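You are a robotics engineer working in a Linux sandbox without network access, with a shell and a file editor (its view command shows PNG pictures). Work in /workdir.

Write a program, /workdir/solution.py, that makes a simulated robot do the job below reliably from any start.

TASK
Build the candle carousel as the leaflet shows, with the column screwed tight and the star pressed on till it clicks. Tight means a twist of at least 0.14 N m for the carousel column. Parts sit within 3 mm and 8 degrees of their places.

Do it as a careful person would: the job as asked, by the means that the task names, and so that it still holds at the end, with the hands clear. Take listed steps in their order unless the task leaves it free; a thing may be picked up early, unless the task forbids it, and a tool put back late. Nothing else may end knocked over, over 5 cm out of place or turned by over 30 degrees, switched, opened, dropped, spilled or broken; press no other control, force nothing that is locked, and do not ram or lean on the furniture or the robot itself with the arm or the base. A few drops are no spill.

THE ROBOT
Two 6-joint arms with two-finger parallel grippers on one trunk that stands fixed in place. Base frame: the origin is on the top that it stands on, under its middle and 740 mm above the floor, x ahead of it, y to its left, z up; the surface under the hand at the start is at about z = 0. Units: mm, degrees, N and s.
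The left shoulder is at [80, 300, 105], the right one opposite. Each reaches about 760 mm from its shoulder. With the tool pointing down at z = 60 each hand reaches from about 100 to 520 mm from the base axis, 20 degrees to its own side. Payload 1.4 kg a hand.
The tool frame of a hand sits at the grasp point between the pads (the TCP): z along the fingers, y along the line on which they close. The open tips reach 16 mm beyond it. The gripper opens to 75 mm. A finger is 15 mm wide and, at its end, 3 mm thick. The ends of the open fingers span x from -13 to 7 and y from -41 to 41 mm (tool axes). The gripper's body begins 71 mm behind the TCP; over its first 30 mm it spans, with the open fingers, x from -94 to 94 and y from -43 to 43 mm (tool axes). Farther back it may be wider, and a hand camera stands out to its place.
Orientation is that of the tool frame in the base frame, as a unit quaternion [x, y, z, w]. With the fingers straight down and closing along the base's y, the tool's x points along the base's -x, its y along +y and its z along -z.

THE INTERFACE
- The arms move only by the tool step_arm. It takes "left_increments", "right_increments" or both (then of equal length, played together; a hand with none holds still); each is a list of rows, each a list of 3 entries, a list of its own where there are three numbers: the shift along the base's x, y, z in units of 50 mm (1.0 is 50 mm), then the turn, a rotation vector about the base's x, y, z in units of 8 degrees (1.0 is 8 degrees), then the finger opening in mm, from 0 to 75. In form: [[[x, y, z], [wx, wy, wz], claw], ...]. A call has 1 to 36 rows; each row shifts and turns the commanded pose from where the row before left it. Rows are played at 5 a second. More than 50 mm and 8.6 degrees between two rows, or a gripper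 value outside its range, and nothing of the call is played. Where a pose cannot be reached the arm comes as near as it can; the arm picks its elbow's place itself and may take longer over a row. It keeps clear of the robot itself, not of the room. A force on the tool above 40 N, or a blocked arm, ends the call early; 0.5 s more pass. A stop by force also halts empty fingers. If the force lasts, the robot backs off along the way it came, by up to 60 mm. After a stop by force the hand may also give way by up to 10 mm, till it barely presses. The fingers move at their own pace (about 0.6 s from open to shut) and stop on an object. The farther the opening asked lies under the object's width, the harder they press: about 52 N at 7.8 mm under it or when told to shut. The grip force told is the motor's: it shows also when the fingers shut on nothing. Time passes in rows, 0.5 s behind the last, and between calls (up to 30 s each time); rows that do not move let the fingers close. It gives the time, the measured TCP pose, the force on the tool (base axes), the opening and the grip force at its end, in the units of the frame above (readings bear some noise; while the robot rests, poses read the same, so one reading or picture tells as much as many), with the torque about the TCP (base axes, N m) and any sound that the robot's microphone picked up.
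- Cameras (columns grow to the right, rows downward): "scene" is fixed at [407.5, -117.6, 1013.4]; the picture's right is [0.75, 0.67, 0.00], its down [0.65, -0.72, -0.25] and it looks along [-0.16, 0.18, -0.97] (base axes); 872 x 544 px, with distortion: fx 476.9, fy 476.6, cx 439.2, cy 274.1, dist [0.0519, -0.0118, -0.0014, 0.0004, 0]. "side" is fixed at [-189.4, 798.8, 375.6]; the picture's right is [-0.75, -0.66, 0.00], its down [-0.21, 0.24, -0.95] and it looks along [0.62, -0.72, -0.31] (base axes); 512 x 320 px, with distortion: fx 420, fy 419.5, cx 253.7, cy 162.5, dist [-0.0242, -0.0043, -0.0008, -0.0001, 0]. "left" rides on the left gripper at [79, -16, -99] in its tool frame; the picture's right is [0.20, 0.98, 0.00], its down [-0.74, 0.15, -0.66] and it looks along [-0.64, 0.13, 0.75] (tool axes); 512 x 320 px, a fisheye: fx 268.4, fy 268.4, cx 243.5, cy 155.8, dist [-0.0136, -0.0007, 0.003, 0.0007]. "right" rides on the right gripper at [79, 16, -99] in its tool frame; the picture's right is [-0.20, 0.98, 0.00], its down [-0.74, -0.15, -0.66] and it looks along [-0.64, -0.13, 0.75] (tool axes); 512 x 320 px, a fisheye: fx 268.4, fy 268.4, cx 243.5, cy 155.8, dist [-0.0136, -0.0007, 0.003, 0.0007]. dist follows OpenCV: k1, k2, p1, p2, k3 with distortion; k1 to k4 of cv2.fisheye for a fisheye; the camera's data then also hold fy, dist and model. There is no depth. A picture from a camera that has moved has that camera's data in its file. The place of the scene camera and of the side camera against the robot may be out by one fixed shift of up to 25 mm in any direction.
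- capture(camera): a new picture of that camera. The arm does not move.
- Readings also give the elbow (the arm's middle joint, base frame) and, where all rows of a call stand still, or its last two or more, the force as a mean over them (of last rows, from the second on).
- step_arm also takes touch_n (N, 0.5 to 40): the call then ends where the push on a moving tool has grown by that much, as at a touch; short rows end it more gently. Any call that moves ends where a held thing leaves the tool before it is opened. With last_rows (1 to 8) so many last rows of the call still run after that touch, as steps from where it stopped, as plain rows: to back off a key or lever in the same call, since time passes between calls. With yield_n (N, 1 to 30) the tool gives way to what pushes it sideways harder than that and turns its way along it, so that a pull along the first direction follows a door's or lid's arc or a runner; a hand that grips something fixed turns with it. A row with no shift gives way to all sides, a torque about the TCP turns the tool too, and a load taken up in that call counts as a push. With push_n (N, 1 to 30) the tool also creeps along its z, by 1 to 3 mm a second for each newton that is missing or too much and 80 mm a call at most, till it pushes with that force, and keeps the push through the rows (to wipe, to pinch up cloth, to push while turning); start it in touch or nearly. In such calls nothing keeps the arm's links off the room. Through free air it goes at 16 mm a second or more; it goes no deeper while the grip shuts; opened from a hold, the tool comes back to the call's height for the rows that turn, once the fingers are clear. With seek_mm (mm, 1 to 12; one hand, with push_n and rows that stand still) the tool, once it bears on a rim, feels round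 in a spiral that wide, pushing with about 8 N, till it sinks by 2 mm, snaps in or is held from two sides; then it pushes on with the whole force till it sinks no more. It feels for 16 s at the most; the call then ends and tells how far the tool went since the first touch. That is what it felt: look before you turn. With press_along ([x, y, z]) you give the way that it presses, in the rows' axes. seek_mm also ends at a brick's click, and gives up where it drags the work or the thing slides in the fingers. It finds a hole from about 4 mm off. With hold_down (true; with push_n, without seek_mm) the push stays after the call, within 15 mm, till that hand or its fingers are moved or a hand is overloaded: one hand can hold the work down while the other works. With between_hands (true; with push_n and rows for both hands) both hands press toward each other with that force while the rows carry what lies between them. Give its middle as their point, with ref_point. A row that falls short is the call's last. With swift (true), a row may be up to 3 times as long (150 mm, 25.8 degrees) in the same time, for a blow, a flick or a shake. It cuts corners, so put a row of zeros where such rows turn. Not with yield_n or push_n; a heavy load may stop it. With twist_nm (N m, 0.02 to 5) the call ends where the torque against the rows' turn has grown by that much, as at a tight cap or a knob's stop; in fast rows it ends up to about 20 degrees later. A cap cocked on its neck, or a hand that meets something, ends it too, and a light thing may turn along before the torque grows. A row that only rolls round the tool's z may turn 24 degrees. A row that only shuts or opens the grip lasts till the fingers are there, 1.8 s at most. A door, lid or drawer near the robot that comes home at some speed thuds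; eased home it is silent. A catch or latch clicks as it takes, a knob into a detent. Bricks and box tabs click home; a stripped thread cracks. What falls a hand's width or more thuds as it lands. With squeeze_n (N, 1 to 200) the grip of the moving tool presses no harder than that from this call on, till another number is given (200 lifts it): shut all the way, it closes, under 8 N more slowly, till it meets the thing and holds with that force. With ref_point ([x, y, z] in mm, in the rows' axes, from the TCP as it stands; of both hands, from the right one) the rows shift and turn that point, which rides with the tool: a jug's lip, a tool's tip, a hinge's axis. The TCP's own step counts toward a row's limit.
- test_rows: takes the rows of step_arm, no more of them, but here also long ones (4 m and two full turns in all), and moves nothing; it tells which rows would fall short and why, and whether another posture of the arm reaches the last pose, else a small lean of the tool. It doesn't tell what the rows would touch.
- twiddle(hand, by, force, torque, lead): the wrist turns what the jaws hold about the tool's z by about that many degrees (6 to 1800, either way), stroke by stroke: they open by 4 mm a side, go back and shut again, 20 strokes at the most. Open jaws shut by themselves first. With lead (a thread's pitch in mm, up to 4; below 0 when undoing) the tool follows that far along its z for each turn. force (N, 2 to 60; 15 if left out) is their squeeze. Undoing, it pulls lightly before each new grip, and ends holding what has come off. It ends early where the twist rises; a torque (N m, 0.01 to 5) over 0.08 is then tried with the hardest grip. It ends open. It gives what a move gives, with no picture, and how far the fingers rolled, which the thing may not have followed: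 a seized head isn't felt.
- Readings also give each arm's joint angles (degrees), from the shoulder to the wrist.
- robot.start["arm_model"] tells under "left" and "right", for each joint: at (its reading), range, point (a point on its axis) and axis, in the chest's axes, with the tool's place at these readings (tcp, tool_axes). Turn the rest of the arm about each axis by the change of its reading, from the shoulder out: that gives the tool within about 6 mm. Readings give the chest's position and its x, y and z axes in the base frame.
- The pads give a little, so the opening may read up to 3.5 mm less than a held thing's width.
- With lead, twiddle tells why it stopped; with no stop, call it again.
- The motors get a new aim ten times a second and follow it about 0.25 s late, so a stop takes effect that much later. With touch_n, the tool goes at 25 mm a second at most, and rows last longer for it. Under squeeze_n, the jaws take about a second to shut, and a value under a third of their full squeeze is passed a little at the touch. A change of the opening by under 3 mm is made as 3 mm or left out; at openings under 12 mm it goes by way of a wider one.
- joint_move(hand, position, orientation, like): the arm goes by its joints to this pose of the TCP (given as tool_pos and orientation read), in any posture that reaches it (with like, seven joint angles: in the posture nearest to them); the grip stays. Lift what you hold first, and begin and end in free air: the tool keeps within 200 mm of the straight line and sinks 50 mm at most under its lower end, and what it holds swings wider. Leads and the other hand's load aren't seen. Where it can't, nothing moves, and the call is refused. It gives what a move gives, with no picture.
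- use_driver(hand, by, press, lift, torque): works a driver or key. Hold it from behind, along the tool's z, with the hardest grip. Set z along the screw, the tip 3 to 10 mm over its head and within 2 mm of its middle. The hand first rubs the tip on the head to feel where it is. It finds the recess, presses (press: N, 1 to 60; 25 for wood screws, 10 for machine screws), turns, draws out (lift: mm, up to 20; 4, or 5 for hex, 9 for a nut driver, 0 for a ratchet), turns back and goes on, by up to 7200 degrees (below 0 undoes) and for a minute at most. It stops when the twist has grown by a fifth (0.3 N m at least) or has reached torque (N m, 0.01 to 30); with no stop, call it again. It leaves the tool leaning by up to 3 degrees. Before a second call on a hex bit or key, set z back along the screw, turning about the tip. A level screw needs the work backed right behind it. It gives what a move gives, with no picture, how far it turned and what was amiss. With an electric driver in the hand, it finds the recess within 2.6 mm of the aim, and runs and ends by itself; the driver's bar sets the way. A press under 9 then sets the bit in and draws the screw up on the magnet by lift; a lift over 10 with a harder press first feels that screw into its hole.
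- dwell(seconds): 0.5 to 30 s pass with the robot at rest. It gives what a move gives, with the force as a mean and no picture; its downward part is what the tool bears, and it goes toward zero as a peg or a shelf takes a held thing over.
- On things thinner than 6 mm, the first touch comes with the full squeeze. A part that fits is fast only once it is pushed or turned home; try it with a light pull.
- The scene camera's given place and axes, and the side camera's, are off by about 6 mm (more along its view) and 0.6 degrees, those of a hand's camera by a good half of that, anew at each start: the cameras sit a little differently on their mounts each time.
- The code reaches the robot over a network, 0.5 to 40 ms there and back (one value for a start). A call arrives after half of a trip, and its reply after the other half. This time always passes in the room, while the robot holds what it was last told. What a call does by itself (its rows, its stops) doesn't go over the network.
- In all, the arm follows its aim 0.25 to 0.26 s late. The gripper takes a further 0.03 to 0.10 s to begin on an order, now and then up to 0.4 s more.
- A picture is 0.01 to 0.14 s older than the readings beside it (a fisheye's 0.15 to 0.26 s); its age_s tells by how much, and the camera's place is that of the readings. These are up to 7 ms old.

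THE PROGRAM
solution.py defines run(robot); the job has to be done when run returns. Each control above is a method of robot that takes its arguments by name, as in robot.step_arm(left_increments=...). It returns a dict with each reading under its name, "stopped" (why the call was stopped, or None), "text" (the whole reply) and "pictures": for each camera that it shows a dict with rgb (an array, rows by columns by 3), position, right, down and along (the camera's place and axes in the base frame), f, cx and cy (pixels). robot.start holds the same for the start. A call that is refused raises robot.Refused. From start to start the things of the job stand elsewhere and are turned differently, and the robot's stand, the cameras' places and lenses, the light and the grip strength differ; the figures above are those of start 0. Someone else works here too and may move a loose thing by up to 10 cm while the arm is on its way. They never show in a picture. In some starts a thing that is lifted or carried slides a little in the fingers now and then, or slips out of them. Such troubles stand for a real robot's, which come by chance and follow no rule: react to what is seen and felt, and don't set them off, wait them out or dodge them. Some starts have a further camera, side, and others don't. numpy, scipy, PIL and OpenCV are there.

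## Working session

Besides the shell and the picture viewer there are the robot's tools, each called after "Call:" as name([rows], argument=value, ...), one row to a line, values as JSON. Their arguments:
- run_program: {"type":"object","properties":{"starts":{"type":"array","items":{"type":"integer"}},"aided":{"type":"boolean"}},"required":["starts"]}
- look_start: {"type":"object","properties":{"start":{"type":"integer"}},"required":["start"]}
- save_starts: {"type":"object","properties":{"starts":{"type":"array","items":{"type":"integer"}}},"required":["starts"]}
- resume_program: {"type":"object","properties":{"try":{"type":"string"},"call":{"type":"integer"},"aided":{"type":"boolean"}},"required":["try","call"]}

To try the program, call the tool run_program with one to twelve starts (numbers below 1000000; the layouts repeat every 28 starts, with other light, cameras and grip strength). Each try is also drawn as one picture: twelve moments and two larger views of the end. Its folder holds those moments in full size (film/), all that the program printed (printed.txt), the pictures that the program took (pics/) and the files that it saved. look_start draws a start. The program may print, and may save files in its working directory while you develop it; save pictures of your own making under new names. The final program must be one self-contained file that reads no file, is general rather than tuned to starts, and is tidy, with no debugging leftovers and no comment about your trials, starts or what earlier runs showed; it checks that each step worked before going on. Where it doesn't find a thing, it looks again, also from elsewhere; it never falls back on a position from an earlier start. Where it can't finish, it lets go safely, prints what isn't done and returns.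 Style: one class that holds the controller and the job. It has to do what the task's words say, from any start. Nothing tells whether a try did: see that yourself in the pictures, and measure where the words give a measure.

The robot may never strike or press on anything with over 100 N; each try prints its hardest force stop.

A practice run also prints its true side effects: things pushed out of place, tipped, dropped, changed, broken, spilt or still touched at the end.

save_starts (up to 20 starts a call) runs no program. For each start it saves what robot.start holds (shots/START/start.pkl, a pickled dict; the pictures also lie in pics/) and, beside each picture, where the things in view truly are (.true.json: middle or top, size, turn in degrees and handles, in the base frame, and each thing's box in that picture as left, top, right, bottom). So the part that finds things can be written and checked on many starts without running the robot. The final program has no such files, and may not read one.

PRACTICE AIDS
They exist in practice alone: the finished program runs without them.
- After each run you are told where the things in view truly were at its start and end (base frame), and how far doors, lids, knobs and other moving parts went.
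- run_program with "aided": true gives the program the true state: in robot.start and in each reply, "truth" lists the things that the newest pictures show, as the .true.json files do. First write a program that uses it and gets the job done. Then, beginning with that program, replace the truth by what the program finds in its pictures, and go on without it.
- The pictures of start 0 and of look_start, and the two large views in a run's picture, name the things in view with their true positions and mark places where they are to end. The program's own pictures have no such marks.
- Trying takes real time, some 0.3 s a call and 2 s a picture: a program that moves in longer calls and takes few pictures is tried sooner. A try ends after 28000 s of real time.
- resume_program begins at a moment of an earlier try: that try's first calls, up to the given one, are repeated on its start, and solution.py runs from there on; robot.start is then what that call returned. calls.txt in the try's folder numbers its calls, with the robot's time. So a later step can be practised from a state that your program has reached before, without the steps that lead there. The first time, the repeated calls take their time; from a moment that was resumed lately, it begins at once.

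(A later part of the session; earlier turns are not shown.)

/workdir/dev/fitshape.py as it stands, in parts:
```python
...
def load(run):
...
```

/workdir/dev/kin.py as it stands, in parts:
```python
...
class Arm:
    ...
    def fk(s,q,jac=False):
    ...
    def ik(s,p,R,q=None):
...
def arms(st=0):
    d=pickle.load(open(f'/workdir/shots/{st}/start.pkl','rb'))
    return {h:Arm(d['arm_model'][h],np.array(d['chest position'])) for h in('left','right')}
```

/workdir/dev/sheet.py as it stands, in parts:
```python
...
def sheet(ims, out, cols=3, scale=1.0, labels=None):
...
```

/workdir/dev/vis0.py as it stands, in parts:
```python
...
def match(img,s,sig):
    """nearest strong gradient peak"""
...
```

View /workdir/start0/pics/000_scene.png

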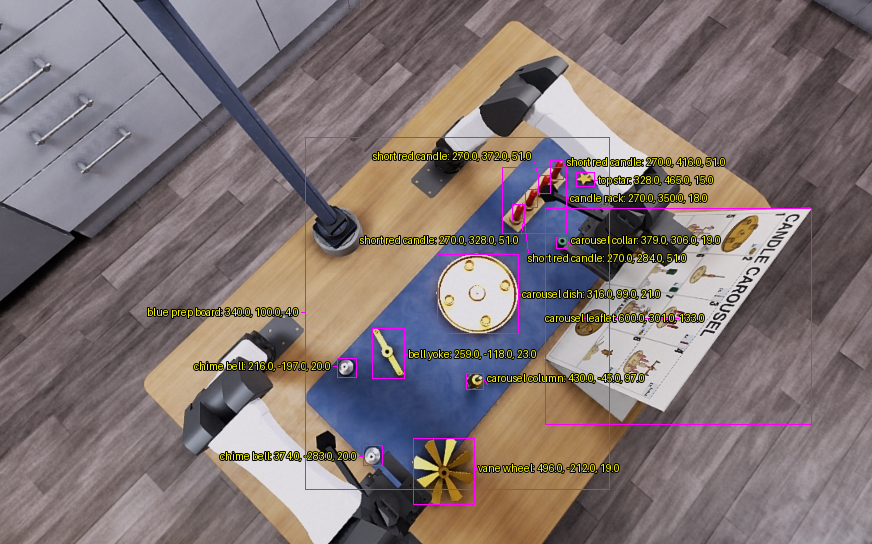

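```bash
cd /workdir; cat dev/fitshape.py dev/fitfinger.py tmp/t.py; cat tmp/par.json; ls runs/003_start0/pics runs/004_start0/pics runs/005_start0/pics | head -150 | grep -v json | tr '\n' ' '
```

```text
import sys,inspect,json,os; sys.path.insert(0,'/workdir/dev')
from geo0 import *; from sheet import *
MD={('0','left'):[-0.75,0.57,3.19,-0.17,0.41,-0.18],('0','right'):[0.35,0.74,0.05,0,0.14,0.16],('17','left'):[-3.75,1.63,0.26,-0.59,-0.12,0.21],('17','right'):[1.03,-1.45,-0.24,-0.25,-0.34,-0.11],('9','left'):[8.65,0.45,-2.37,0.08,-0.11,-0.14],('9','right'):[1.57,-0.3,-4.54,-0.08,-0.03,-0.46]}
PAR={n:{k:float(v.default) for k,v in inspect.signature(f).parameters.items()} for n,f in MODELS.items()}
if os.path.exists('tmp/par.json'):
    for n,p in json.load(open('tmp/par.json')).items(): PAR[n].update({k:v for k,v in p.items() if k in PAR[n]})
def load(run):
    log,mv=pickle.load(open(f'runs/{run}/log.pkl','rb')); st=run.split('start')[1]; V=[]
    for i,l in enumerate(log):
        h=l[1]
        if h not in MOUNT or l[0].startswith('finger') or l[0]=='other': continue
        pic=l[2]['pictures'][h]
        rd=min((m for m in mv if m[0]==h),key=lambda m:np.abs(m[1][0]-l[3][h][0]).sum()+np.abs(m[1][1]-l[3][h][1]).sum())[2]
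        T=frame(rd[h+'_tool_pos'],Rot.from_quat(rd[h+'_orientation']).as_matrix())
        mount=nudge(MOUNT[h],np.array(MD[st,h]),MOUNT[h][:3,3])
        V.append(NS(run=run,st=st,i=i,name=l[0],h=h,pic=pic,img=prep(pic),T=T,mount=mount,q=np.array(rd[h+'_joint angles'])[[0,1,3,4,5,6]],d=np.zeros(6),mask=fingermask(pic,h,75,mount),
           things=[t for t in l[2]['truth'] if t['name'] in MODELS and not(t['name']!='top star' and t['tilt']>1)],F=rd[h+'_contact_force']))
    return V
def cam(v,d=None): return nudge(v.T,v.d if d is None else d,v.T[:3,3])@v.mount
def smp(v,M,d=None,px=3):
    Tc=cam(v,d); out=[]
    P=[(M[t['name']],truepose(t)) for t in v.things]
    for k,t in enumerate(v.things):
        c=carry(inv(Tc),t['centre'])
        if t['name']!='blue prep board' and (np.linalg.norm(c)>420 or c[2]<0): continue
        s=samples(v.pic,Tc,*P[k],[P[j] for j in range(len(P)) if j!=k and v.things[j]['name'] in('carousel dish','carousel column','short red candle','candle rack') and (t['name']=='blue prep board' or np.linalg.norm(P[j][1][:3,3]-P[k][1][:3,3])<120)],px if t['name']!='blue prep board' else 6,v.mask)
        if t['name']=='blue prep board':
            ok=s.X[:,2]>7.9
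            for a in('X','uv','t','n','idx'): setattr(s,a,getattr(s,a)[ok])
        s.name=t['name']; s.T=P[k][1]
        if len(s.uv): out.append(s)
    return out
def posefit(v,M,sigs):
    for sig in sigs:
        ss=smp(v,M); Tc=cam(v); P=1/np.array([6,6,6,3,3,3.])**2; H=np.diag(P); b=-P*v.d; W=[]
        for s in ss:
            off,w=match(v.img,s,sig); J=-jac(v.pic,Tc,carry(s.T,s.X),s.n,v.T[:3,3]+v.d[:3]); W.append(w*(np.abs(off)<1)); w=w/(1+(off/(.6*sig))**2)/10/(.4*sig)**2
            H+=J.T@(J*w[:,None]); b+=J.T@(w*off)
        v.d=v.d+np.linalg.solve(H,b)
    v.sd=np.sqrt(np.diag(np.linalg.inv(H))); v.sc=np.concatenate(W).mean(); v.H=H
def coarse(v,M):
    maps=orimaps(v.img,2.0); res=[]
    ss=smp(v,M,np.zeros(6),5); Xw=np.vstack([carry(s.T,s.X) for s in ss]); n=np.vstack([s.n for s in ss]); T0=cam(v,np.zeros(6))
    for roll in(-4,-2,0,2,4):
      for dz in(-8,-4,0,4,8):
        Tc=T0@frame([0,0,dz],rot([0,0,roll])); sc,sh=shiftsearch(maps,project(v.pic,carry(inv(Tc),Xw)),n,28)
        res.append((sc,Tc@frame(R=rot([np.degrees(sh[1]/268),-np.degrees(sh[0]/268),0]))))
    res.sort(key=lambda r:-r[0]); best=None
    for sc,Tc in res[:3]:
        T=Tc@inv(v.mount); v.d=np.r_[T[:3,3]-v.T[:3,3],rotvec(T[:3,:3]@v.T[:3,:3].T)]
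        posefit(v,M,(5,4,4,3,3,2,2,1.5,1.5,1))
        if best is None or v.sc>best[0]: best=(v.sc,v.d.copy())
    v.d=best[1]; posefit(v,M,(1,))
def build(): return {n:f(**PAR[n]) for n,f in MODELS.items()}
def shapefit(V,sig,names):
    keys=[(n,k) for n in names for k in PAR[n]]; M=build(); Mp={(n,k):MODELS[n](**{**PAR[n],k:PAR[n][k]+.05}) for n,k in keys}
    H=np.eye(len(keys))*1.; b=np.zeros(len(keys)); back=[]
    for v in V:
        Tc=cam(v); P=1/np.array([6,6,6,3,3,3.])**2; n=len(keys); A=np.zeros((n+6,n+6)); c=np.zeros(n+6); A[n:,n:]=np.diag(P); c[n:]=-P*v.d
        for s in smp(v,M,px=2):
            off,w=match(v.img,s,sig); J=np.zeros((len(off),n+6)); J[:,n:]=-jac(v.pic,Tc,carry(s.T,s.X),s.n,v.T[:3,3]+v.d[:3]); w=w/(1+(off/(.6*sig))**2)/5/(.4*sig)**2
            near=np.linalg.norm(s.eye)<260
            if near:
              for j,key in enumerate(keys):
                if key[0]==s.name:
                    X=outline(Mp[key],s.eye,1,s.K)[0][s.idx]; J[:,j]=((project(v.pic,carry(inv(Tc)@s.T,X))-s.uv)*s.n).sum(1)/.05
            A+=J.T@(J*w[:,None]); c+=J.T@(w*off)
        Ki=np.linalg.inv(A[n:,n:]); H+=A[:n,:n]-A[:n,n:]@Ki@A[n:,:n]; b+=c[:n]-A[:n,n:]@Ki@c[n:]; back.append((Ki,A[n:,:n],c[n:]))
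    x=np.linalg.solve(H,b)
    for (n,k),dx in zip(keys,x): PAR[n][k]+=float(np.clip(dx,-1,1))
    for v,(Ki,B,c) in zip(V,back): v.d=v.d+Ki@(c-B@x)
if __name__=='__main__':
    V=sum([load(r) for r in('004_start0','005_start0','005_start9','005_start17')],[]); M=build()
    V=[v for v in V if smp(v,M)]
    for v in V: coarse(v,M)
    G=[v for v in V if v.sc>.3]; print(len(V),len(G))
    for sig in(2.5,2.5,2,2,1.5,1.5,1,1,1): shapefit(G,sig,[n for n in MODELS if n!='vane wheel'])
    M=build()
    for v in V: posefit(v,M,(2,1.5,1,1))
    for n in PAR: print(n,{k:round(x,1) for k,x in PAR[n].items()})
    json.dump(PAR,open('tmp/par.json','w')); pickle.dump(V,open('tmp/V.pkl','wb'))
import sys; sys.path.insert(0,'/workdir/dev')
from geo0 import *; from sheet import *
MOUNT={'left':frame([79.0,-16.25,-99.7],rot([-34.33,-27.97,74.69])),'right':frame([78.8,16.25,-98.8],rot([-29.51,-36.21,96.8]))}
V0=np.array([[5,0,15],[5,2.3,15],[4,7.5,-10],[5,24.7,-53],[6,24,-62],[6,4.5,-62],[-4.3,0,14.5],[-43,0,-45],
 [4,0.5,15.5],[4.5,2.6,15.5],[1,9.5,-4],[1.5,26.5,-46],[2,26,-62],[5,6,-62],[-4.3,0,14.5],[-43,0,-45]],float)
# edges: both fingers / only the finger whose far edge is seen
def lines(V,op,h):
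    L=[]
    for sg in(-1,1):
        P=(V[:8] if sg*MOUNT[h][1,3]>0 else V[8:])*[1,sg,1]+[0,sg*op/2,0]
        E=[(0,1),(1,2),(2,3),(3,4)]
        camy=MOUNT[h][1,3]
        if sg*camy<op/2-3: E+=[(0,6),(6,7)]
        elif sg*camy>op/2+3 : pass
        if sg*camy>0: E+=[(4,5)]
        L+=[(P[a],P[b]) for a,b in E]
    return np.array(L)
def pts(V,op,h):
    L=lines(V,op,h); n=np.array([max(3,int(np.linalg.norm(b-a)/1.5)) for a,b in lines(V0,op,h)])
    i,t=spread(n); return L[i,0]+t[:,None]*(L[i,1]-L[i,0]),unit(L[i,1]-L[i,0])
groups=[]
for r in('005_start0','005_start17','005_start9'):
    log,mv=pickle.load(open(f'runs/{r}/log.pkl','rb'))
    for h in MOUNT:
        groups.append(NS(h=h,views=[(l[2]['pictures'][h],int(l[0][6:])) for l in log[:6] if l[1]==h]+[(l[2]['pictures'][h],75) for l in log[8:] if l[1]==h][::3]))
for s in range(1,28):
    d=pickle.load(open(f'shots/{s}/start.pkl','rb'))
    for h in MOUNT: groups.append(NS(h=h,views=[(d['pictures'][h],75)]))
def smp(pic,Tc,X,Tn):
    M=inv(Tc); uv=project(pic,carry(M,X)); t=unit(project(pic,carry(M,X+.05*Tn))-uv)
    return NS(uv=uv,t=t,n=np.c_[t[:,1],-t[:,0]])
for g in groups:
    g.img=[prep(p) for p,_ in g.views]; g.img=[255*(i/255)**.7 for i in g.img]
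    best=None
    pic,op=g.views[0]; X,Tn=pts(V0,op,g.h)
    for d in np.mgrid[-8:8.1:2,-8:8.1:2,-8:8.1:2].reshape(3,-1).T:
        s=smp(pic,nudge(MOUNT[g.h],np.r_[d,0,0,0],np.zeros(3)),X[::2],Tn[::2]); o,gr=profile(g.img[0],s,1.5,1.5); sc=np.minimum(gr.max(1),40)[s.uv[:,1]<265].mean()-.01*d@d
        if best is None or sc>best[0]: best=(sc,d)
    g.d=np.r_[best[1],0,0,0]
V=V0.copy(); free=[(i,j) for i in range(16) for j in range(3) if (i%8,j) not in((7,2),)]
for sig in(3,3,3,2,2,2,1.5,1.5,1,1,1,1,1,1):
    n=len(free)+6*len(groups); H=np.zeros((n,n)); b=np.zeros(n); rs=[]
    for k,g in enumerate(groups):
        sl=np.r_[0:len(free),len(free)+6*k:len(free)+6*k+6]
        piv=MOUNT[g.h][:3,3]; Tc=nudge(MOUNT[g.h],g.d,piv)
        for (pic,op),img in zip(g.views,g.img):
            X,Tn=pts(V,op,g.h); s=smp(pic,Tc,X,Tn); off,w=match(img,s,sig); w*=s.uv[:,1]<265
            J=[]
            for f in free:
                W=V.copy(); W[f]+=.05; J.append(((project(pic,carry(inv(Tc),pts(W,op,g.h)[0]))-s.uv)*s.n).sum(1)/.05)
            J=np.c_[np.array(J).T,-jac(pic,Tc,X,s.n,piv)]
            w=w/(1+(off/(.6*sig))**2)/10/.3**2*(3 if op<75 else 1)
            H[np.ix_(sl,sl)]+=J.T@(J*w[:,None]); b[sl]+=J.T@(w*off); rs.append(np.median(np.abs(off[w>0])))
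        P=1/np.array([2.5,2.5,2.5,.3,.3,.3])**2; H[sl[-6:],sl[-6:]]+=P; b[sl[-6:]]-=P*g.d
    H[range(len(free)),range(len(free))]+=.5; b[:len(free)]-=.5*np.array([V[f]-V0[f] for f in free])
    x=np.linalg.solve(H,b)
    for f,v in zip(free,x): V[f]+=v
    for k,g in enumerate(groups): g.d=g.d+x[len(free)+6*k:][:6]
    print(sig,np.median(rs).round(3),np.max(rs).round(2))
print(V)
for h in MOUNT:
    D=np.array([g.d for g in groups if g.h==h]); print(h,D.mean(0),D.std(0),np.abs(D).max(0))
for g in groups[:6]: print(g.h,g.d)
out=[]
for g in groups[:2]:
    for pic,op in g.views[0:3:2]: out.append(overlay(pic,[smp(pic,nudge(MOUNT[g.h],g.d,MOUNT[g.h][:3,3]),*pts(V,op,g.h))],2,10,False))
sheet(out,'tmp/a.png',2)
import sys; sys.path.insert(0,'dev')
from fitshape import *
import kin
V=pickle.load(open('tmp/V.pkl','rb'))
def feats(A,q):
    p,R,P,Ax=A.fk(q,True); J=np.vstack([np.radians(np.cross(Ax,p-P)).T,Ax.T])
    tool=np.zeros((6,6)); tool[:3,:3]=R; tool[3:,3:]=R
    # gravity torques with rough masses
    pts=[(P[1]+P[2])/2,(P[2]+P[3])/2,P[4],p-110*R[:,2]]; ms=[1.3,1.0,.5,.9]; first=[1,2,3,5]
    tau=np.array([sum(m*9.81*np.cross(c-P[j],[0,0,-1])@Ax[j]/1000 for c,m,f in zip(pts,ms,first) if j<=f) for j in range(6)])
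    base=np.zeros((6,6)); base[:3,:3]=np.eye(3); base[3:,3:]=np.eye(3); base[:3,3:]=np.radians(np.cross(np.eye(3),p-P[0])).T
    return dict(j=J,tr=tool[:,3:],tp=tool[:,:3],g=(J*tau)[:,1:5],bp=base[:,:3],br=base[:,3:5],sc=J*np.radians(q-A.at)),tau
pri=dict(j=2,tr=3,tp=2,g=.3,bp=3,br=.5,sc=.5)
for keys in(['j'],['j','tr'],['j','g'],['j','tp'],['j','tr','tp'],['j','tr','g'],['j','tr','tp','g'],['j','tr','bp'],['j','bp'],['j','bp','g'],['j','tr','tp','g','bp','br']):
  print(keys)
  for st,h in(('0','left'),('0','right'),('9','left'),('9','right'),('17','left'),('17','right')):
    G=[v for v in V if v.st==st and v.h==h and v.sd[:3].max()<.6 and v.sc>.55]
    A=kin.arms(int(st))[h]
    F=[feats(A,v.q)[0] for v in G]; X=np.vstack([np.hstack([f[k] for k in keys]) for f in F]); y=np.concatenate([v.d for v in G])
    w=np.tile([1/.5]*3+[1/.15]*3,len(G)); P=np.concatenate([np.full(F[0][k].shape[1],1/pri[k]**2) for k in keys])
    x=np.linalg.solve((X.T*w*w)@X+np.diag(P),(X.T*w*w)@y); r=(y-X@x).reshape(-1,6)
    if st=='0' or keys in(['j','tr','g'],['j','tr']): print('  ',st,h,len(G),np.sqrt((r**2).mean(0)),x.round(1) if len(x)<17 else '')
{"carousel dish": {"R": 86.20956966979358, "Rb": 79.61325352925486, "rim": 13.216100182766924, "Ri": 82.84556663178164, "Rf": 79.05550029586523, "fl": 8.169525048189723, "bR": 17.901770231031584, "bR2": 15.000996236933092, "bz": 14.276649850642878, "sr": 3.8984983302158738, "sc": 0.9940312322102053, "cR": 62.051162026760295, "co": 11.410688487569653, "ct": 26.422702896171636, "cf": 9.581755962023363, "ci": 7.966904336716732, "cz": 23.87889002026194, "wz": 13.111356622846008}, "carousel column": {"fz": 14.074122712932864, "nr": 7.670233083081397, "nz": 22.715515843942708, "n2": 49.745033911098346, "br": 12.498693482002837, "b1": 56.295646505164434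, "b2": 87.52029894374627, "tr": 8.749690439123798, "t1": 95.61763587358996, "t2": 100.33255446204488, "rr": 3.667244001140732, "rc": 1.6686519979969074}, "chime bell": {"r1": 15.19343842908918, "z1": 9.507462157578342, "nr": 6.9965635755178255, "z2": 14.067593486618104, "hr": 2.485813192732848}, "carousel collar": {"hr": 4.311042683649347}, "bell yoke": {"hz": 19.775219445478385, "hr": 4.288317231675068, "bw": 6.039773590264175, "bt": 3.198862280328945, "px": 50.10069829634896, "pr": 4.726511835818012, "pz": 17.720284000977742, "qr": 2.09111479394175, "qc": 1.3208154506624854}, "vane wheel": {"R": 10.0, "hr": 4.4, "hz": 24.0, "vz": 7.0, "tw": 25.0, "r0": 9.0, "w0": 3.0, "r1": 56.0, "w1": 13.0, "r2": 62.0, "w2": 0.1, "a0": 0.0, "w1b": 13.0, "r1b": 56.0}, "top star": {"sz": 13.780205401832745, "cr": 3.6479190685744833, "cz": 23.189454999549493, "c": 30.45883113454717, "R": 17.29808994718306, "r": 7.5972753041779235, "th": 6.722420481644735}, "short red candle": {"z1": 67.98763009937218, "r2": 1.5296438886274435, "z2": 73.16046810337242, "wr": 0.8329213641805738}, "candle rack": {"t": 4.390306225742792, "R": 13.95902664517903, "ri": 9.756991687348558}, "blue prep board": {"r": 23.971807781147692}}runs/003_start0/pics: 000_left.png 000_right.png 000_scene.png 000_side.png 006_left.png 008_left.png 010_left.png 013_left.png 015_left.png 017_left.png 020_left.png 022_left.png  runs/004_start0/pics: 000_left.png 000_right.png 000_scene.png 000_side.png 003_right.png 006_right.png 008_right.png 011_right.png 014_right.png 016_right.png 020_right.png 022_right.png 024_right.png 026_right.png 029_right.png 032_right.png 035_right.png 037_right.png 042_left.png 044_left.png 047_left.png 050_left.png 053_left.png 055_left.png 058_left.png 061_left.png 063_left.png 066_left.png 068_left.png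  runs/005_start0/pics: 000_left.png 000_right.png 000_scene.png 000_side.png 005_left.png 007_right.png 009_left.png 012_right.png 014_left.png 016_right.png 019_left.png 021_right.png 028_left.png 029_right.png 030_scene.png 031_side.png 034_left.png 037_left.png 039_left.png 041_left.png 044_left.png 046_left.png 048_left.png 051_left.png 053_left.png 055_left.png 058_left.png 060_left.png 062_left.png 123_right.png 126_right.png 
```

```bash
cd /workdir; cat all_truth.txt | head -40
```

```text
-- 0
   carousel dish [316.0, 99.0, 21.0] [172.0, 172.0, 26.0] -78.0 0 [8.0, 34.0] 
   short red candle [270.0, 416.0, 51.0] [15.0, 15.0, 76.0] -90.0 0 [13.0, 89.0] 
   short red candle [270.0, 372.0, 51.0] [15.0, 15.0, 76.0] -90.0 0 [13.0, 89.0] 
   short red candle [270.0, 328.0, 51.0] [15.0, 15.0, 76.0] -90.0 0 [13.0, 89.0] 
   short red candle [270.0, 284.0, 51.0] [15.0, 15.0, 76.0] -90.0 0 [13.0, 89.0] 
   bell yoke [259.0, -118.0, 23.0] [112.0, 22.0, 29.0] -17.0 0 [8.0, 37.0] 
   chime bell [216.0, -197.0, 20.0] [38.0, 38.0, 24.0] 78.0 0 [8.0, 32.0] 
   chime bell [374.0, -283.0, 20.0] [38.0, 38.0, 24.0] -86.0 0 [8.0, 32.0] 
   carousel collar [379.0, 306.0, 19.0] [18.0, 18.0, 22.0] 54.0 0 [8.0, 30.0] 
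   vane wheel [496.0, -212.0, 19.0] [124.0, 124.0, 24.0] 115.0 8 [-4.0, 43.0] 
   carousel column [430.0, -45.0, 97.0] [28.0, 28.0, 178.0] -90.0 0 [8.0, 186.0] 
   top star [328.0, 465.0, 15.0] [34.0, 18.0, 49.0] -45.0 100 [0.0, 30.0] 
   candle rack [270.0, 350.0, 18.0] [170.0, 48.0, 20.0] -90.0 0 [8.0, 28.0] 
   carousel leaflet [600.0, 301.0, 133.0] [420.0, 193.0, 265.0] -89.0 0 [0.0, 265.0] 
   blue prep board [340.0, 100.0, 4.0] [800.0, 300.0, 8.0] -90.0 0 [0.0, 8.0] 
-- 1
   carousel dish [364.0, 8.0, 21.0] [172.0, 172.0, 26.0] 90.0 0 [8.0, 34.0] 
   short red candle [270.0, 316.0, 51.0] [15.0, 15.0, 76.0] -90.0 0 [13.0, 89.0] 
   short red candle [270.0, 272.0, 51.0] [15.0, 15.0, 76.0] -90.0 0 [13.0, 89.0] 
   short red candle [270.0, 228.0, 51.0] [15.0, 15.0, 76.0] -90.0 0 [13.0, 89.0] 
   short red candle [270.0, 184.0, 51.0] [15.0, 15.0, 76.0] -90.0 0 [13.0, 89.0] 
   bell yoke [261.0, -268.0, 23.0] [112.0, 22.0, 29.0] -134.0 0 [8.0, 37.0] 
   chime bell [179.0, -383.0, 17.0] [38.0, 38.0, 24.0] -129.0 17 [-2.0, 36.0] 
   chime bell [339.0, -148.0, 20.0] [38.0, 38.0, 24.0] -2.0 0 [8.0, 32.0] 
   carousel collar [414.0, 153.0, 19.0] [18.0, 18.0, 22.0] 8.0 0 [8.0, 30.0] 
   vane wheel [466.0, -281.0, 20.0] [124.0, 124.0, 24.0] 55.0 0 [8.0, 32.0] 
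   carousel column [430.0, -145.0, 97.0] [28.0, 28.0, 178.0] -90.0 0 [8.0, 186.0] 
   top star [418.0, 236.0, 15.0] [34.0, 18.0, 49.0] 132.0 100 [0.0, 30.0] 
   candle rack [270.0, 250.0, 18.0] [170.0, 48.0, 20.0] -90.0 0 [8.0, 28.0] 
   carousel leaflet [588.0, 200.0, 133.0] [420.0, 193.0, 265.0] -90.0 0 [0.0, 265.0] 
   blue prep board [340.0, 0.0, 4.0] [800.0, 300.0, 8.0] -90.0 0 [0.0, 8.0] 
-- 2
   carousel dish [340.0, 100.0, 21.0] [172.0, 172.0, 26.0] -90.0 0 [8.0, 34.0] 
   short red candle [270.0, 416.0, 51.0] [15.0, 15.0, 76.0] -90.0 0 [13.0, 89.0] 
   short red candle [270.0, 372.0, 51.0] [15.0, 15.0, 76.0] -90.0 0 [13.0, 89.0] 
   short red candle [270.0, 328.0, 51.0] [15.0, 15.0, 76.0] -90.0 0 [13.0, 89.0] 
   short red candle [270.0, 284.0, 51.0] [15.0, 15.0, 76.0] -90.0 0 [13.0, 89.0] 
   bell yoke [184.0, -68.0, 22.0] [112.0, 22.0, 29.0] -179.0 8 [0.0, 44.0] 
   chime bell [333.0, -296.0, 20.0] [38.0, 38.0, 24.0] 54.0 0 [8.0, 32.0] 
```

View /workdir/runs/003_start0/pics/013_left.png

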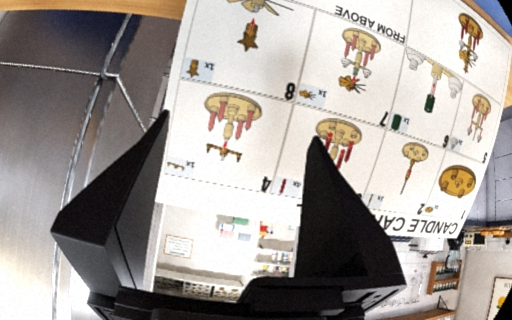

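```bash
cd /workdir; cat dev/sheet.py; python -c "
import re
L=open('all_truth.txt').read().split('-- ')[1:]
for b in L:
    ls=b.strip().split('\n'); out=[ls[0].rjust(2)]
    for l in ls[1:]:
        m=re.match(r'\s*(.*?) \[(.*?)\] \[(.*?)\] (\S+) (\S+)',l); n=m[1]; c=[int(float(x)) for x in m[2].split(',')]
        if 'candle' in n or 'leaflet' in n: continue
        out.append(f\"{n.split()[-1][:3]}({c[0]},{c[1]}\"+(f',y{int(float(m[4]))}' if n in('bell yoke','top star') else '')+(f',t{m[5]}' if m[5] not in('0','100') else '')+')')
    print(' '.join(out))
"
```

```text
import pickle, sys, cv2, numpy as np
def sheet(ims, out, cols=3, scale=1.0, labels=None):
    ims=[cv2.resize(i,None,fx=scale,fy=scale,interpolation=cv2.INTER_CUBIC if scale>1 else cv2.INTER_AREA) if scale!=1 else i.copy() for i in ims]
    H=max(i.shape[0] for i in ims); W=max(i.shape[1] for i in ims)
    rows=(len(ims)+cols-1)//cols
    S=np.zeros((rows*H,cols*W,3),np.uint8)
    for k,i in enumerate(ims):
        i=np.ascontiguousarray(i)
        if labels is not None: cv2.putText(i,str(labels[k]),(4,16),0,0.55,(0,0,0),3); cv2.putText(i,str(labels[k]),(4,16),0,0.55,(0,255,255),1)
        S[k//cols*H:k//cols*H+i.shape[0],k%cols*W:k%cols*W+i.shape[1]]=i
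    cv2.imwrite(out,S)
 0 dis(316,99) yok(259,-118,y-17) bel(216,-197) bel(374,-283) col(379,306) whe(496,-212,t8) col(430,-45) sta(328,465,y-45) boa(340,100)
 1 dis(364,8) yok(261,-268,y-134) bel(179,-383,t17) bel(339,-148) col(414,153) whe(466,-281) col(430,-145) sta(418,236,y132) boa(340,0)
 2 dis(340,100) yok(184,-68,y-179,t8) bel(333,-296) bel(252,-117) col(386,345) whe(448,-166) col(430,-45) sta(355,269,y150) boa(340,100)
 3 dis(282,-65) yok(128,-243,y94,t30) bel(145,-479) bel(180,-336) col(406,199) whe(398,-380) col(380,-245) sta(387,252,y-39) boa(290,-100)
 4 dis(330,1) yok(293,-137,y171) bel(189,-14) bel(312,-394) col(370,261) whe(441,-266) col(419,-145) sta(361,338,y41) boa(330,1)
 5 dis(311,113) yok(221,-144,y21) bel(316,-298) bel(215,-297) col(463,222) whe(432,-163) col(430,-45) sta(369,424,y-81) boa(340,100)
 6 dis(282,8) yok(243,-145,y-160) bel(368,-219) bel(177,-375) col(401,181) whe(346,-363) col(370,-139) sta(305,233,y51) boa(282,8)
 7 dis(290,-50) yok(274,-264,y143) bel(149,-429) bel(130,-167,t18) col(309,324) whe(315,-436) col(380,-195) sta(302,154,y-14) boa(290,-50)
 8 dis(311,-28) yok(250,-194,y-169) bel(172,-463,t16) bel(208,-266) col(289,297) whe(399,-400) col(380,-195) sta(359,177,y7) boa(290,-50)
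 9 dis(290,150) yok(134,-11,y-154,t8) bel(157,-238) bel(265,8) col(384,308) whe(362,-192) col(380,5) sta(326,312,y89) boa(290,150)
10 dis(323,-18) yok(212,-168,y-158) bel(214,-416) bel(202,-342) col(367,216) whe(451,-292) col(413,-163) sta(441,172,y104) boa(323,-18)
11 dis(344,90) yok(254,-338,y3,t90) bel(196,-214) bel(190,17) col(390,271) whe(442,-210) col(421,-49) sta(441,244,y86) boa(328,94)
12 dis(327,92) yok(184,-26,y98) bel(180,-221,t25) bel(212,-298) col(334,414) whe(427,-175) col(421,-51) sta(441,225,y-12) boa(327,92)
13 dis(340,100) yok(181,-117,y-75,t18) bel(461,-113) bel(347,-151) col(324,395) whe(479,-238) col(430,-45) sta(429,428,y-166) boa(340,100)
14 dis(338,39) yok(182,-203,y28) bel(180,-32) bel(232,-277) col(443,373) whe(412,-241) col(411,-129) sta(386,273,y151) boa(325,18)
15 dis(336,108) yok(291,-79,y76) bel(193,-110) bel(235,-289) col(352,287) whe(483,-166) col(427,-37) sta(355,344,y-28) boa(336,108)
16 dis(340,100) yok(309,-116,y-89) bel(202,-200) bel(329,-264) col(442,457) whe(447,-191) col(430,-45) sta(372,311,y40) boa(340,100)
17 dis(340,0) yok(304,-211,y-107) bel(214,-360) bel(314,-372) col(451,135) whe(421,-235) col(430,-145) sta(372,386,y-102) boa(340,0)
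18 dis(365,36) yok(219,-228,y113) bel(203,-411,t17) bel(291,-346) col(467,166) whe(439,-287) col(430,-145) sta(451,299,y-54) boa(340,0)
19 dis(349,183) yok(180,60,y-75) bel(197,-234,t20) bel(306,-89) col(440,421) whe(197,-110) col(414,33) sta(351,378,y136) boa(322,177)
20 dis(328,123) yok(254,-84,y136) bel(191,-192) bel(404,-265) col(325,403) whe(296,-260) col(406,-32) sta(372,378,y-147) boa(316,113)
21 dis(340,0) yok(191,-237,y-87) bel(286,-238) bel(290,-408,t21) col(388,131) whe(456,-324) col(430,-145) sta(422,172,y-166) boa(340,0)
22 dis(340,100) yok(238,-126,y-70) bel(314,-270) bel(393,-279) col(375,381) whe(410,-170) col(430,-45) sta(451,310,y36) boa(340,100)
23 dis(333,0) yok(221,-172,y150) bel(298,-310) bel(234,-383) col(427,356) whe(469,-307) col(423,-145) sta(414,134,y116) boa(333,0)
24 dis(357,120) yok(194,-79,y-164) bel(240,-252) bel(367,-44) col(331,314) whe(367,-270) col(430,-45) sta(403,316,y-90) boa(340,100)
25 dis(290,150) yok(153,-6,y-169) bel(147,-226) bel(263,-224) col(381,483) whe(434,-167) col(380,5) sta(305,532,y-83) boa(290,150)
26 dis(313,114) yok(299,-284,y103) bel(240,-298) bel(295,-62) col(358,388) whe(471,-227) col(414,-65) sta(358,476,y85) boa(325,80) boa(205,100)
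27 dis(314,33) yok(249,-153,y149) bel(347,-186) bel(341,-306) col(363,288) whe(459,-250) col(415,-136) sta(448,299,y-105) boa(326,10)
```

```bash
cd /workdir; grep -A16 -e '-- 26' all_truth.txt | tail -4; cat > tmp/t4.py <<'E'
import sys; sys.path.insert(0,'dev')
from kin import *
A=arms(0)
for h in A:
    a=A[h]; p,R,P,Ax=a.fk(a.at,True)
    print(h,'rng',a.rng.tolist()); print(' joints in tool frame',((P-p)@R).round(1).tolist()); print(' axes',(Ax@R).round(2).tolist())
a=A['left']; p,R,P,Ax=a.fk(np.zeros(6),True); print(P,Ax,p,R)
for st in (0,9,17):
  log,mv=pickle.load(open(f'runs/005_start{st}/log.pkl','rb')); A=arms(st)
  for h in A:
    X=[];Y=[]
    for m in mv:
        if m[0]!=h: continue
        r=m[2]; q=np.array(r[h+'_joint angles'])[[0,1,3,4,5,6]]
        q,_=A[h].ik(np.array(r[h+'_tool_pos']),Rot.from_quat(r[h+'_orientation']).as_matrix(),q)
        qc,_=A[h].ik(*m[1],q); p,R,P,Ax=A[h].fk(q,True)
        tau=(np.cross(Ax,p-P)/1000)@np.array(r[h+'_contact_force'])+Ax@np.array(r[h+'_torque'])
        X.append(qc-q);Y.append(tau)
    X=np.array(X);Y=np.array(Y)
    if len(X)>20:
        print(st,h,len(X))
        for j in range(6):
            c=np.polyfit(X[:,j],Y[:,j],1); print('  ',j,'kp Nm/rad',round(c[0]*57.3,1),'off',round(c[1],2),'res deg',round(np.std(Y[:,j]-np.polyval(c,X[:,j]))/abs(c[0]),2),'sd',X[:,j].std().round(2))
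E
python tmp/t4.py
```

```text
   candle rack [256.0, 330.0, 18.0] [170.0, 48.0, 20.0] -90.0 0 [8.0, 28.0] 
   carousel leaflet [588.0, 300.0, 133.0] [420.0, 193.0, 265.0] -90.0 0 [0.0, 265.0] 
   blue prep board [325.0, 80.0, 4.0] [800.0, 300.0, 8.0] -90.0 0 [0.0, 8.0] 
   grey prep board [205.0, 100.0, -231.0] [860.0, 340.0, 8.0] -90.0 0 [-235.0, -227.0] 
left rng [[-148.0, 173.0], [-88.0, 118.0], [2.0, 175.0], [-88.0, 88.0], [2.0, 178.0], [-118.0, 118.0]]
 joints in tool frame [[335.7, 6.3, 55.6], [316.2, 5.6, 14.5], [207.8, 1.7, -226.3], [-44.0, -1.0, -240.3], [-83.5, -0.5, -166.4], [-44.1, 0.0, -131.0]]
 axes [[-0.01, 0.01, 1.0], [-0.01, 1.0, -0.01], [-0.01, 1.0, -0.01], [-0.01, 1.0, -0.01], [-1.0, -0.01, -0.0], [0.0, -0.0, -1.0]]
right rng [[-148.0, 173.0], [-88.0, 118.0], [2.0, 175.0], [-88.0, 88.0], [2.0, 178.0], [-118.0, 118.0]]
 joints in tool frame [[337.1, -6.4, 64.2], [318.1, -5.8, 22.8], [207.1, -2.2, -216.7], [-44.0, 0.7, -240.4], [-83.5, 0.3, -166.3], [-44.0, -0.0, -131.0]]
 axes [[0.02, 0.01, -1.0], [0.01, 1.0, 0.01], [0.01, 1.0, 0.01], [0.01, 1.0, 0.01], [1.0, -0.01, -0.0], [0.0, -0.0, 1.0]]
[[ 60.1  300.1   64.2 ]
 [ 80.1  300.07 105.1 ]
 [ 80.08 300.04 369.15]
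 [ 20.14 300.03 614.17]
 [-19.38 300.07 688.09]
 [ 20.08 264.68 688.16]] [[ 0.  0. -1.]
 [-0.  1.  0.]
 [-0.  1.  0.]
 [-0.  1. -0.]
 [-1. -0. -0.]
 [-0.  1.  0.]] [ 64.17 133.72 688.16] [[ 1. -0.  0.]
 [ 0. -0. -1.]
 [ 0.  1. -0.]]
0 left 70
   0 kp Nm/rad -25.6 off -0.02 res deg 0.46 sd 0.25
   1 kp Nm/rad 28.8 off 0.19 res deg 0.69 sd 0.5
   2 kp Nm/rad -89.1 off 0.11 res deg 0.29 sd 0.56
   3 kp Nm/rad 33.5 off 0.13 res deg 0.97 sd 0.44
   4 kp Nm/rad 13.1 off 0.01 res deg 0.47 sd 0.26
   5 kp Nm/rad -8.0 off 0.0 res deg 0.35 sd 0.31
9 left 70
   0 kp Nm/rad -29.2 off -0.11 res deg 0.37 sd 0.29
   1 kp Nm/rad 23.4 off 0.11 res deg 0.8 sd 0.41
   2 kp Nm/rad -94.5 off -0.31 res deg 0.25 sd 0.51
   3 kp Nm/rad 21.8 off 0.04 res deg 1.41 sd 0.48
   4 kp Nm/rad 7.7 off -0.0 res deg 1.13 sd 0.36
   5 kp Nm/rad -8.9 off -0.03 res deg 0.36 sd 0.34
17 left 70
   0 kp Nm/rad 1.2 off 0.01 res deg 13.54 sd 0.76
   1 kp Nm/rad 0.1 off 0.03 res deg 332.89 sd 5.7
   2 kp Nm/rad -1.0 off -0.26 res deg 58.88 sd 5.52
   3 kp Nm/rad 0.5 off -0.19 res deg 84.65 sd 4.64
   4 kp Nm/rad -0.1 off -0.01 res deg 99.56 sd 1.35
   5 kp Nm/rad -3.1 off 0.01 res deg 1.16 sd 0.5
```

View /workdir/start0/pics/000_side.png

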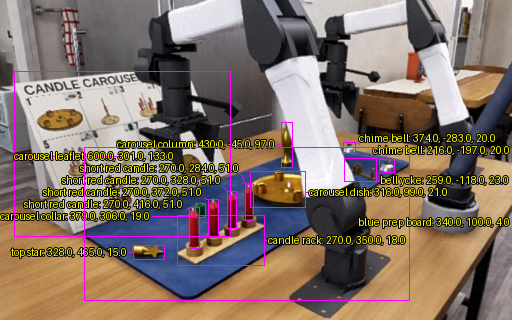

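```bash
cd /workdir; python -c "
import sys; sys.path.insert(0,'dev')
from sheet import *
ims=[cv2.imread(f)[::-1,::-1] for f in ('runs/005_start0/pics/123_right.png','runs/005_start0/pics/126_right.png','runs/005_start9/pics/123_right.png','runs/005_start9/pics/126_right.png')]
sheet(ims,'tmp/a.png',2,1.5)"; cat dev/e3.py; ls runs/005_start0/film
```

```text
def run(robot):
    d = D(robot)
    T = {t['name']:t for t in robot.start['truth']}
    dish = np.array(T['carousel dish']['centre']); col=np.array(T['carousel column']['centre'])
    def view(h, name, p, tilt, back, up, daz=0):
        p = np.array(p, float)
        az = azim(h, p)+daz
        R = ori(az, tilt)
        d.go(h, p - back*rz(az)[:,0] + [0,0,up], R, hold=2, quiet=True)
        d.cap(h, name)
    d.go('left', [380,330,170], ori(0,30),hold=2)
    d.go('right', [380,-330,170], ori(-10,10),hold=2)
    for o in (75,50,25,0):
        for h in ('left','right'):
            d.rel(h,[0,0,0],op=o,hold=4); d.cap(h,'finger%d'%o); print(h,o,d.last[h+'_opening'])
    for h in ('left','right'): d.rel(h,[0,0,0],op=75,hold=3)
    # hands see each other
    d.go('right', [330,-60,260], ori(60,45),hold=2)
    d.go('left', [330,130,260], ori(-45,45),hold=2)
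    d.cap('left','other'); d.cap('right','other'); d.cap('scene','other'); d.cap('side','other')
    d.go('right', [330,-250,230], ori(10,30),hold=2)
    for tilt,back,up,daz in ((10,0,140,0),(0,-10,100,0),(0,-10,60,0),(0,-10,100,50),(0,-10,100,-50),(20,20,110,-30),(20,20,110,30),(35,40,70,0),(30,10,60,30),(30,10,60,-20),(45,60,100,0),(25,20,190,0),(-10,-10,70,0)):
        view('left','dish',dish,tilt,back,up,daz)
    # small steps
    d.go('left', dish+[-10,10,190], ori(azim('left',dish),30),hold=2)
    for ax in range(3):
        for sg in (1,-1,-1,1):
            for k in range(4):
                d.rel('left',np.eye(3)[ax]*sg*2.0)
    d.go('left', [330,300,200], ori(0,30),hold=2)
    d.go('right', [250,-100,200], ori(45,30),hold=2)
    for tilt,back,up,daz in ((20,60,140,0),(10,60,100,0),(10,50,70,20),(20,40,110,-20),(20,40,110,30),(35,40,70,0),(30,10,60,30),(45,60,100,0),(30,20,190,0)):
        view('right','dish',dish,tilt,back,up,daz)
    d.save()
00_0s.png
01_10s.png
02_21s.png
03_27s.png
04_40s.png
05_53s.png
06_64s.png
07_75s.png
08_85s.png
09_97s.png
10_108s.png
11_116s.png[ WARN:0@0.027] global loadsave.cpp:275 findDecoder imread_('runs/005_start9/pics/123_right.png'): can't open/read file: check file path/integrity
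Traceback (most recent call last):
  File "<string>", line 4, in <module>
    ims=[cv2.imread(f)[::-1,::-1] for f in ('runs/005_start0/pics/123_right.png','runs/005_start0/pics/126_right.png','runs/005_start9/pics/123_right.png','runs/005_start9/pics/126_right.png')]
         ~~~~~~~~~~~~~^^^^^^^^^^^
TypeError: 'NoneType' object is not subscriptable
```

View /workdir/tmp/a.png

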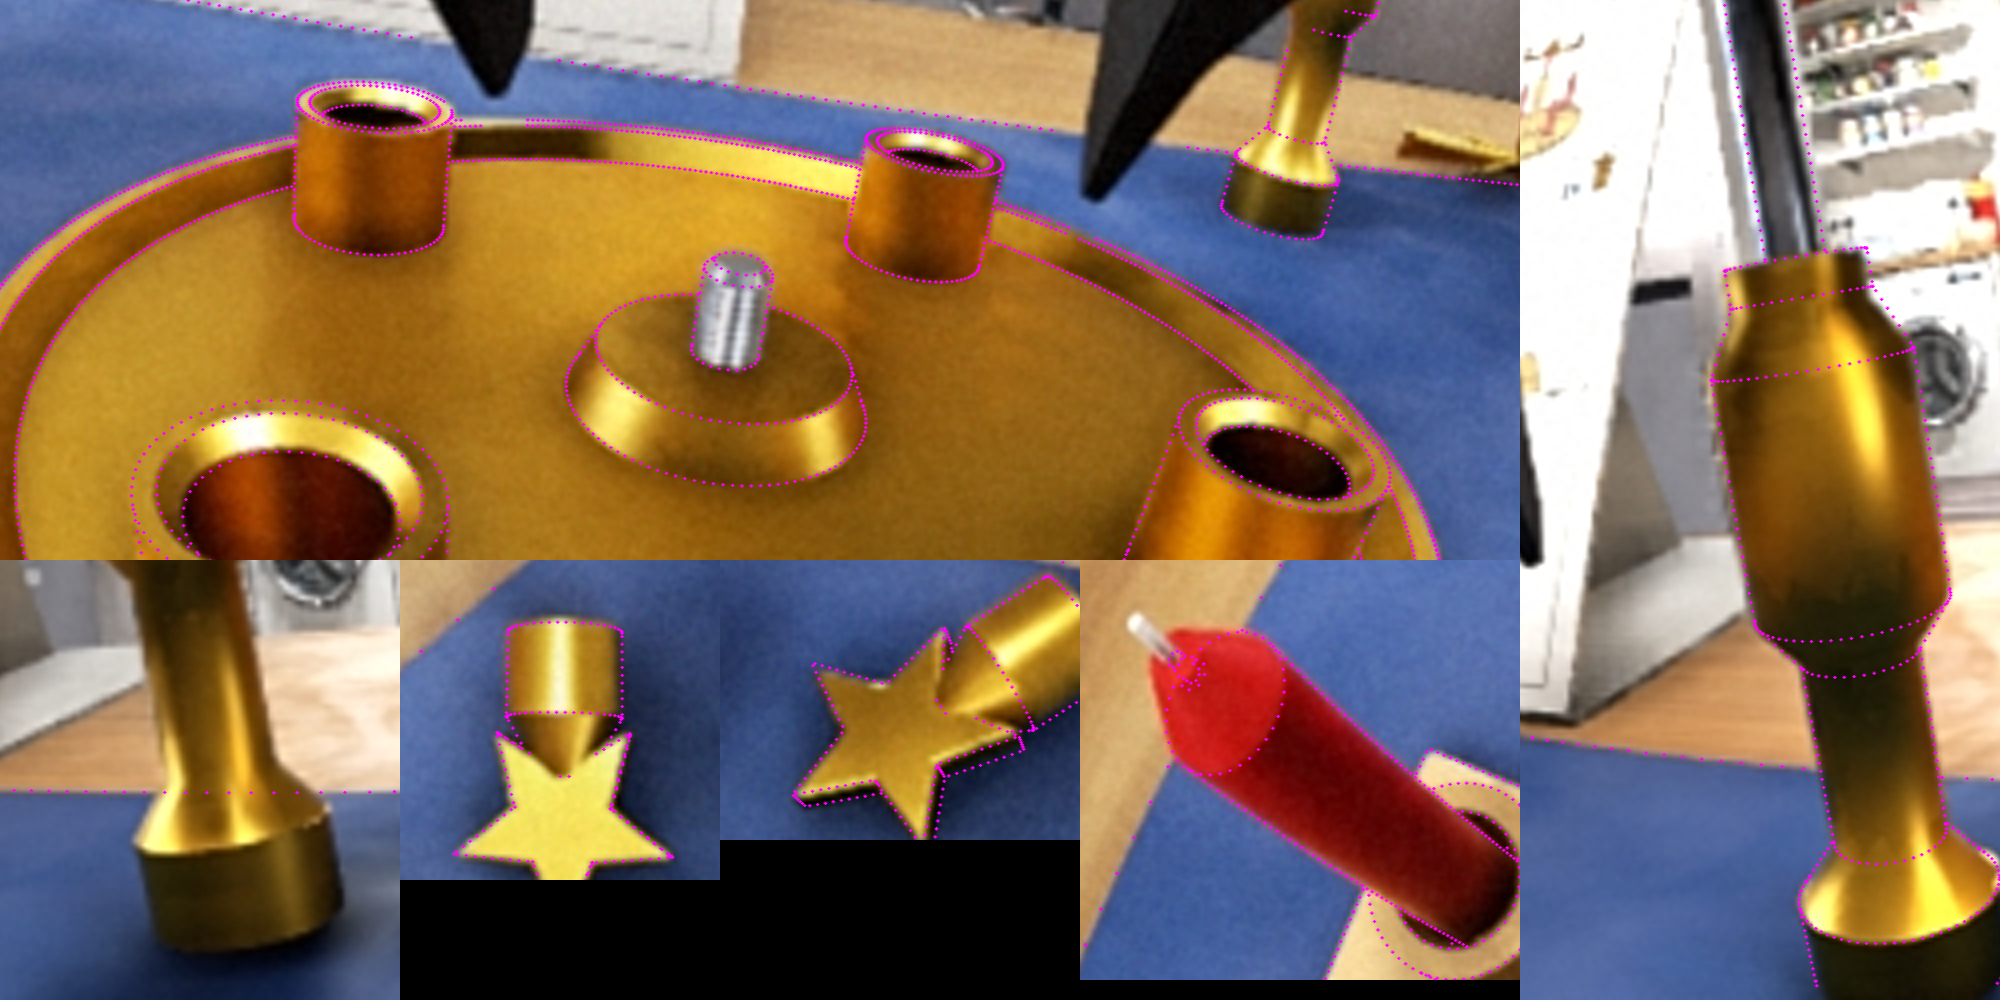

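```bash
cd /workdir; python -c "
import sys; sys.path.insert(0,'dev')
from sheet import *
ims=[cv2.imread(f)[::-1,::-1] for f in ('runs/005_start0/pics/028_left.png','runs/005_start0/pics/029_right.png')]+[cv2.imread('runs/005_start0/pics/031_side.png'),cv2.imread('runs/005_start0/pics/030_scene.png')[100:420,150:662]]
sheet(ims,'tmp/a.png',2,1.5)"
```

```text
(no output)
```

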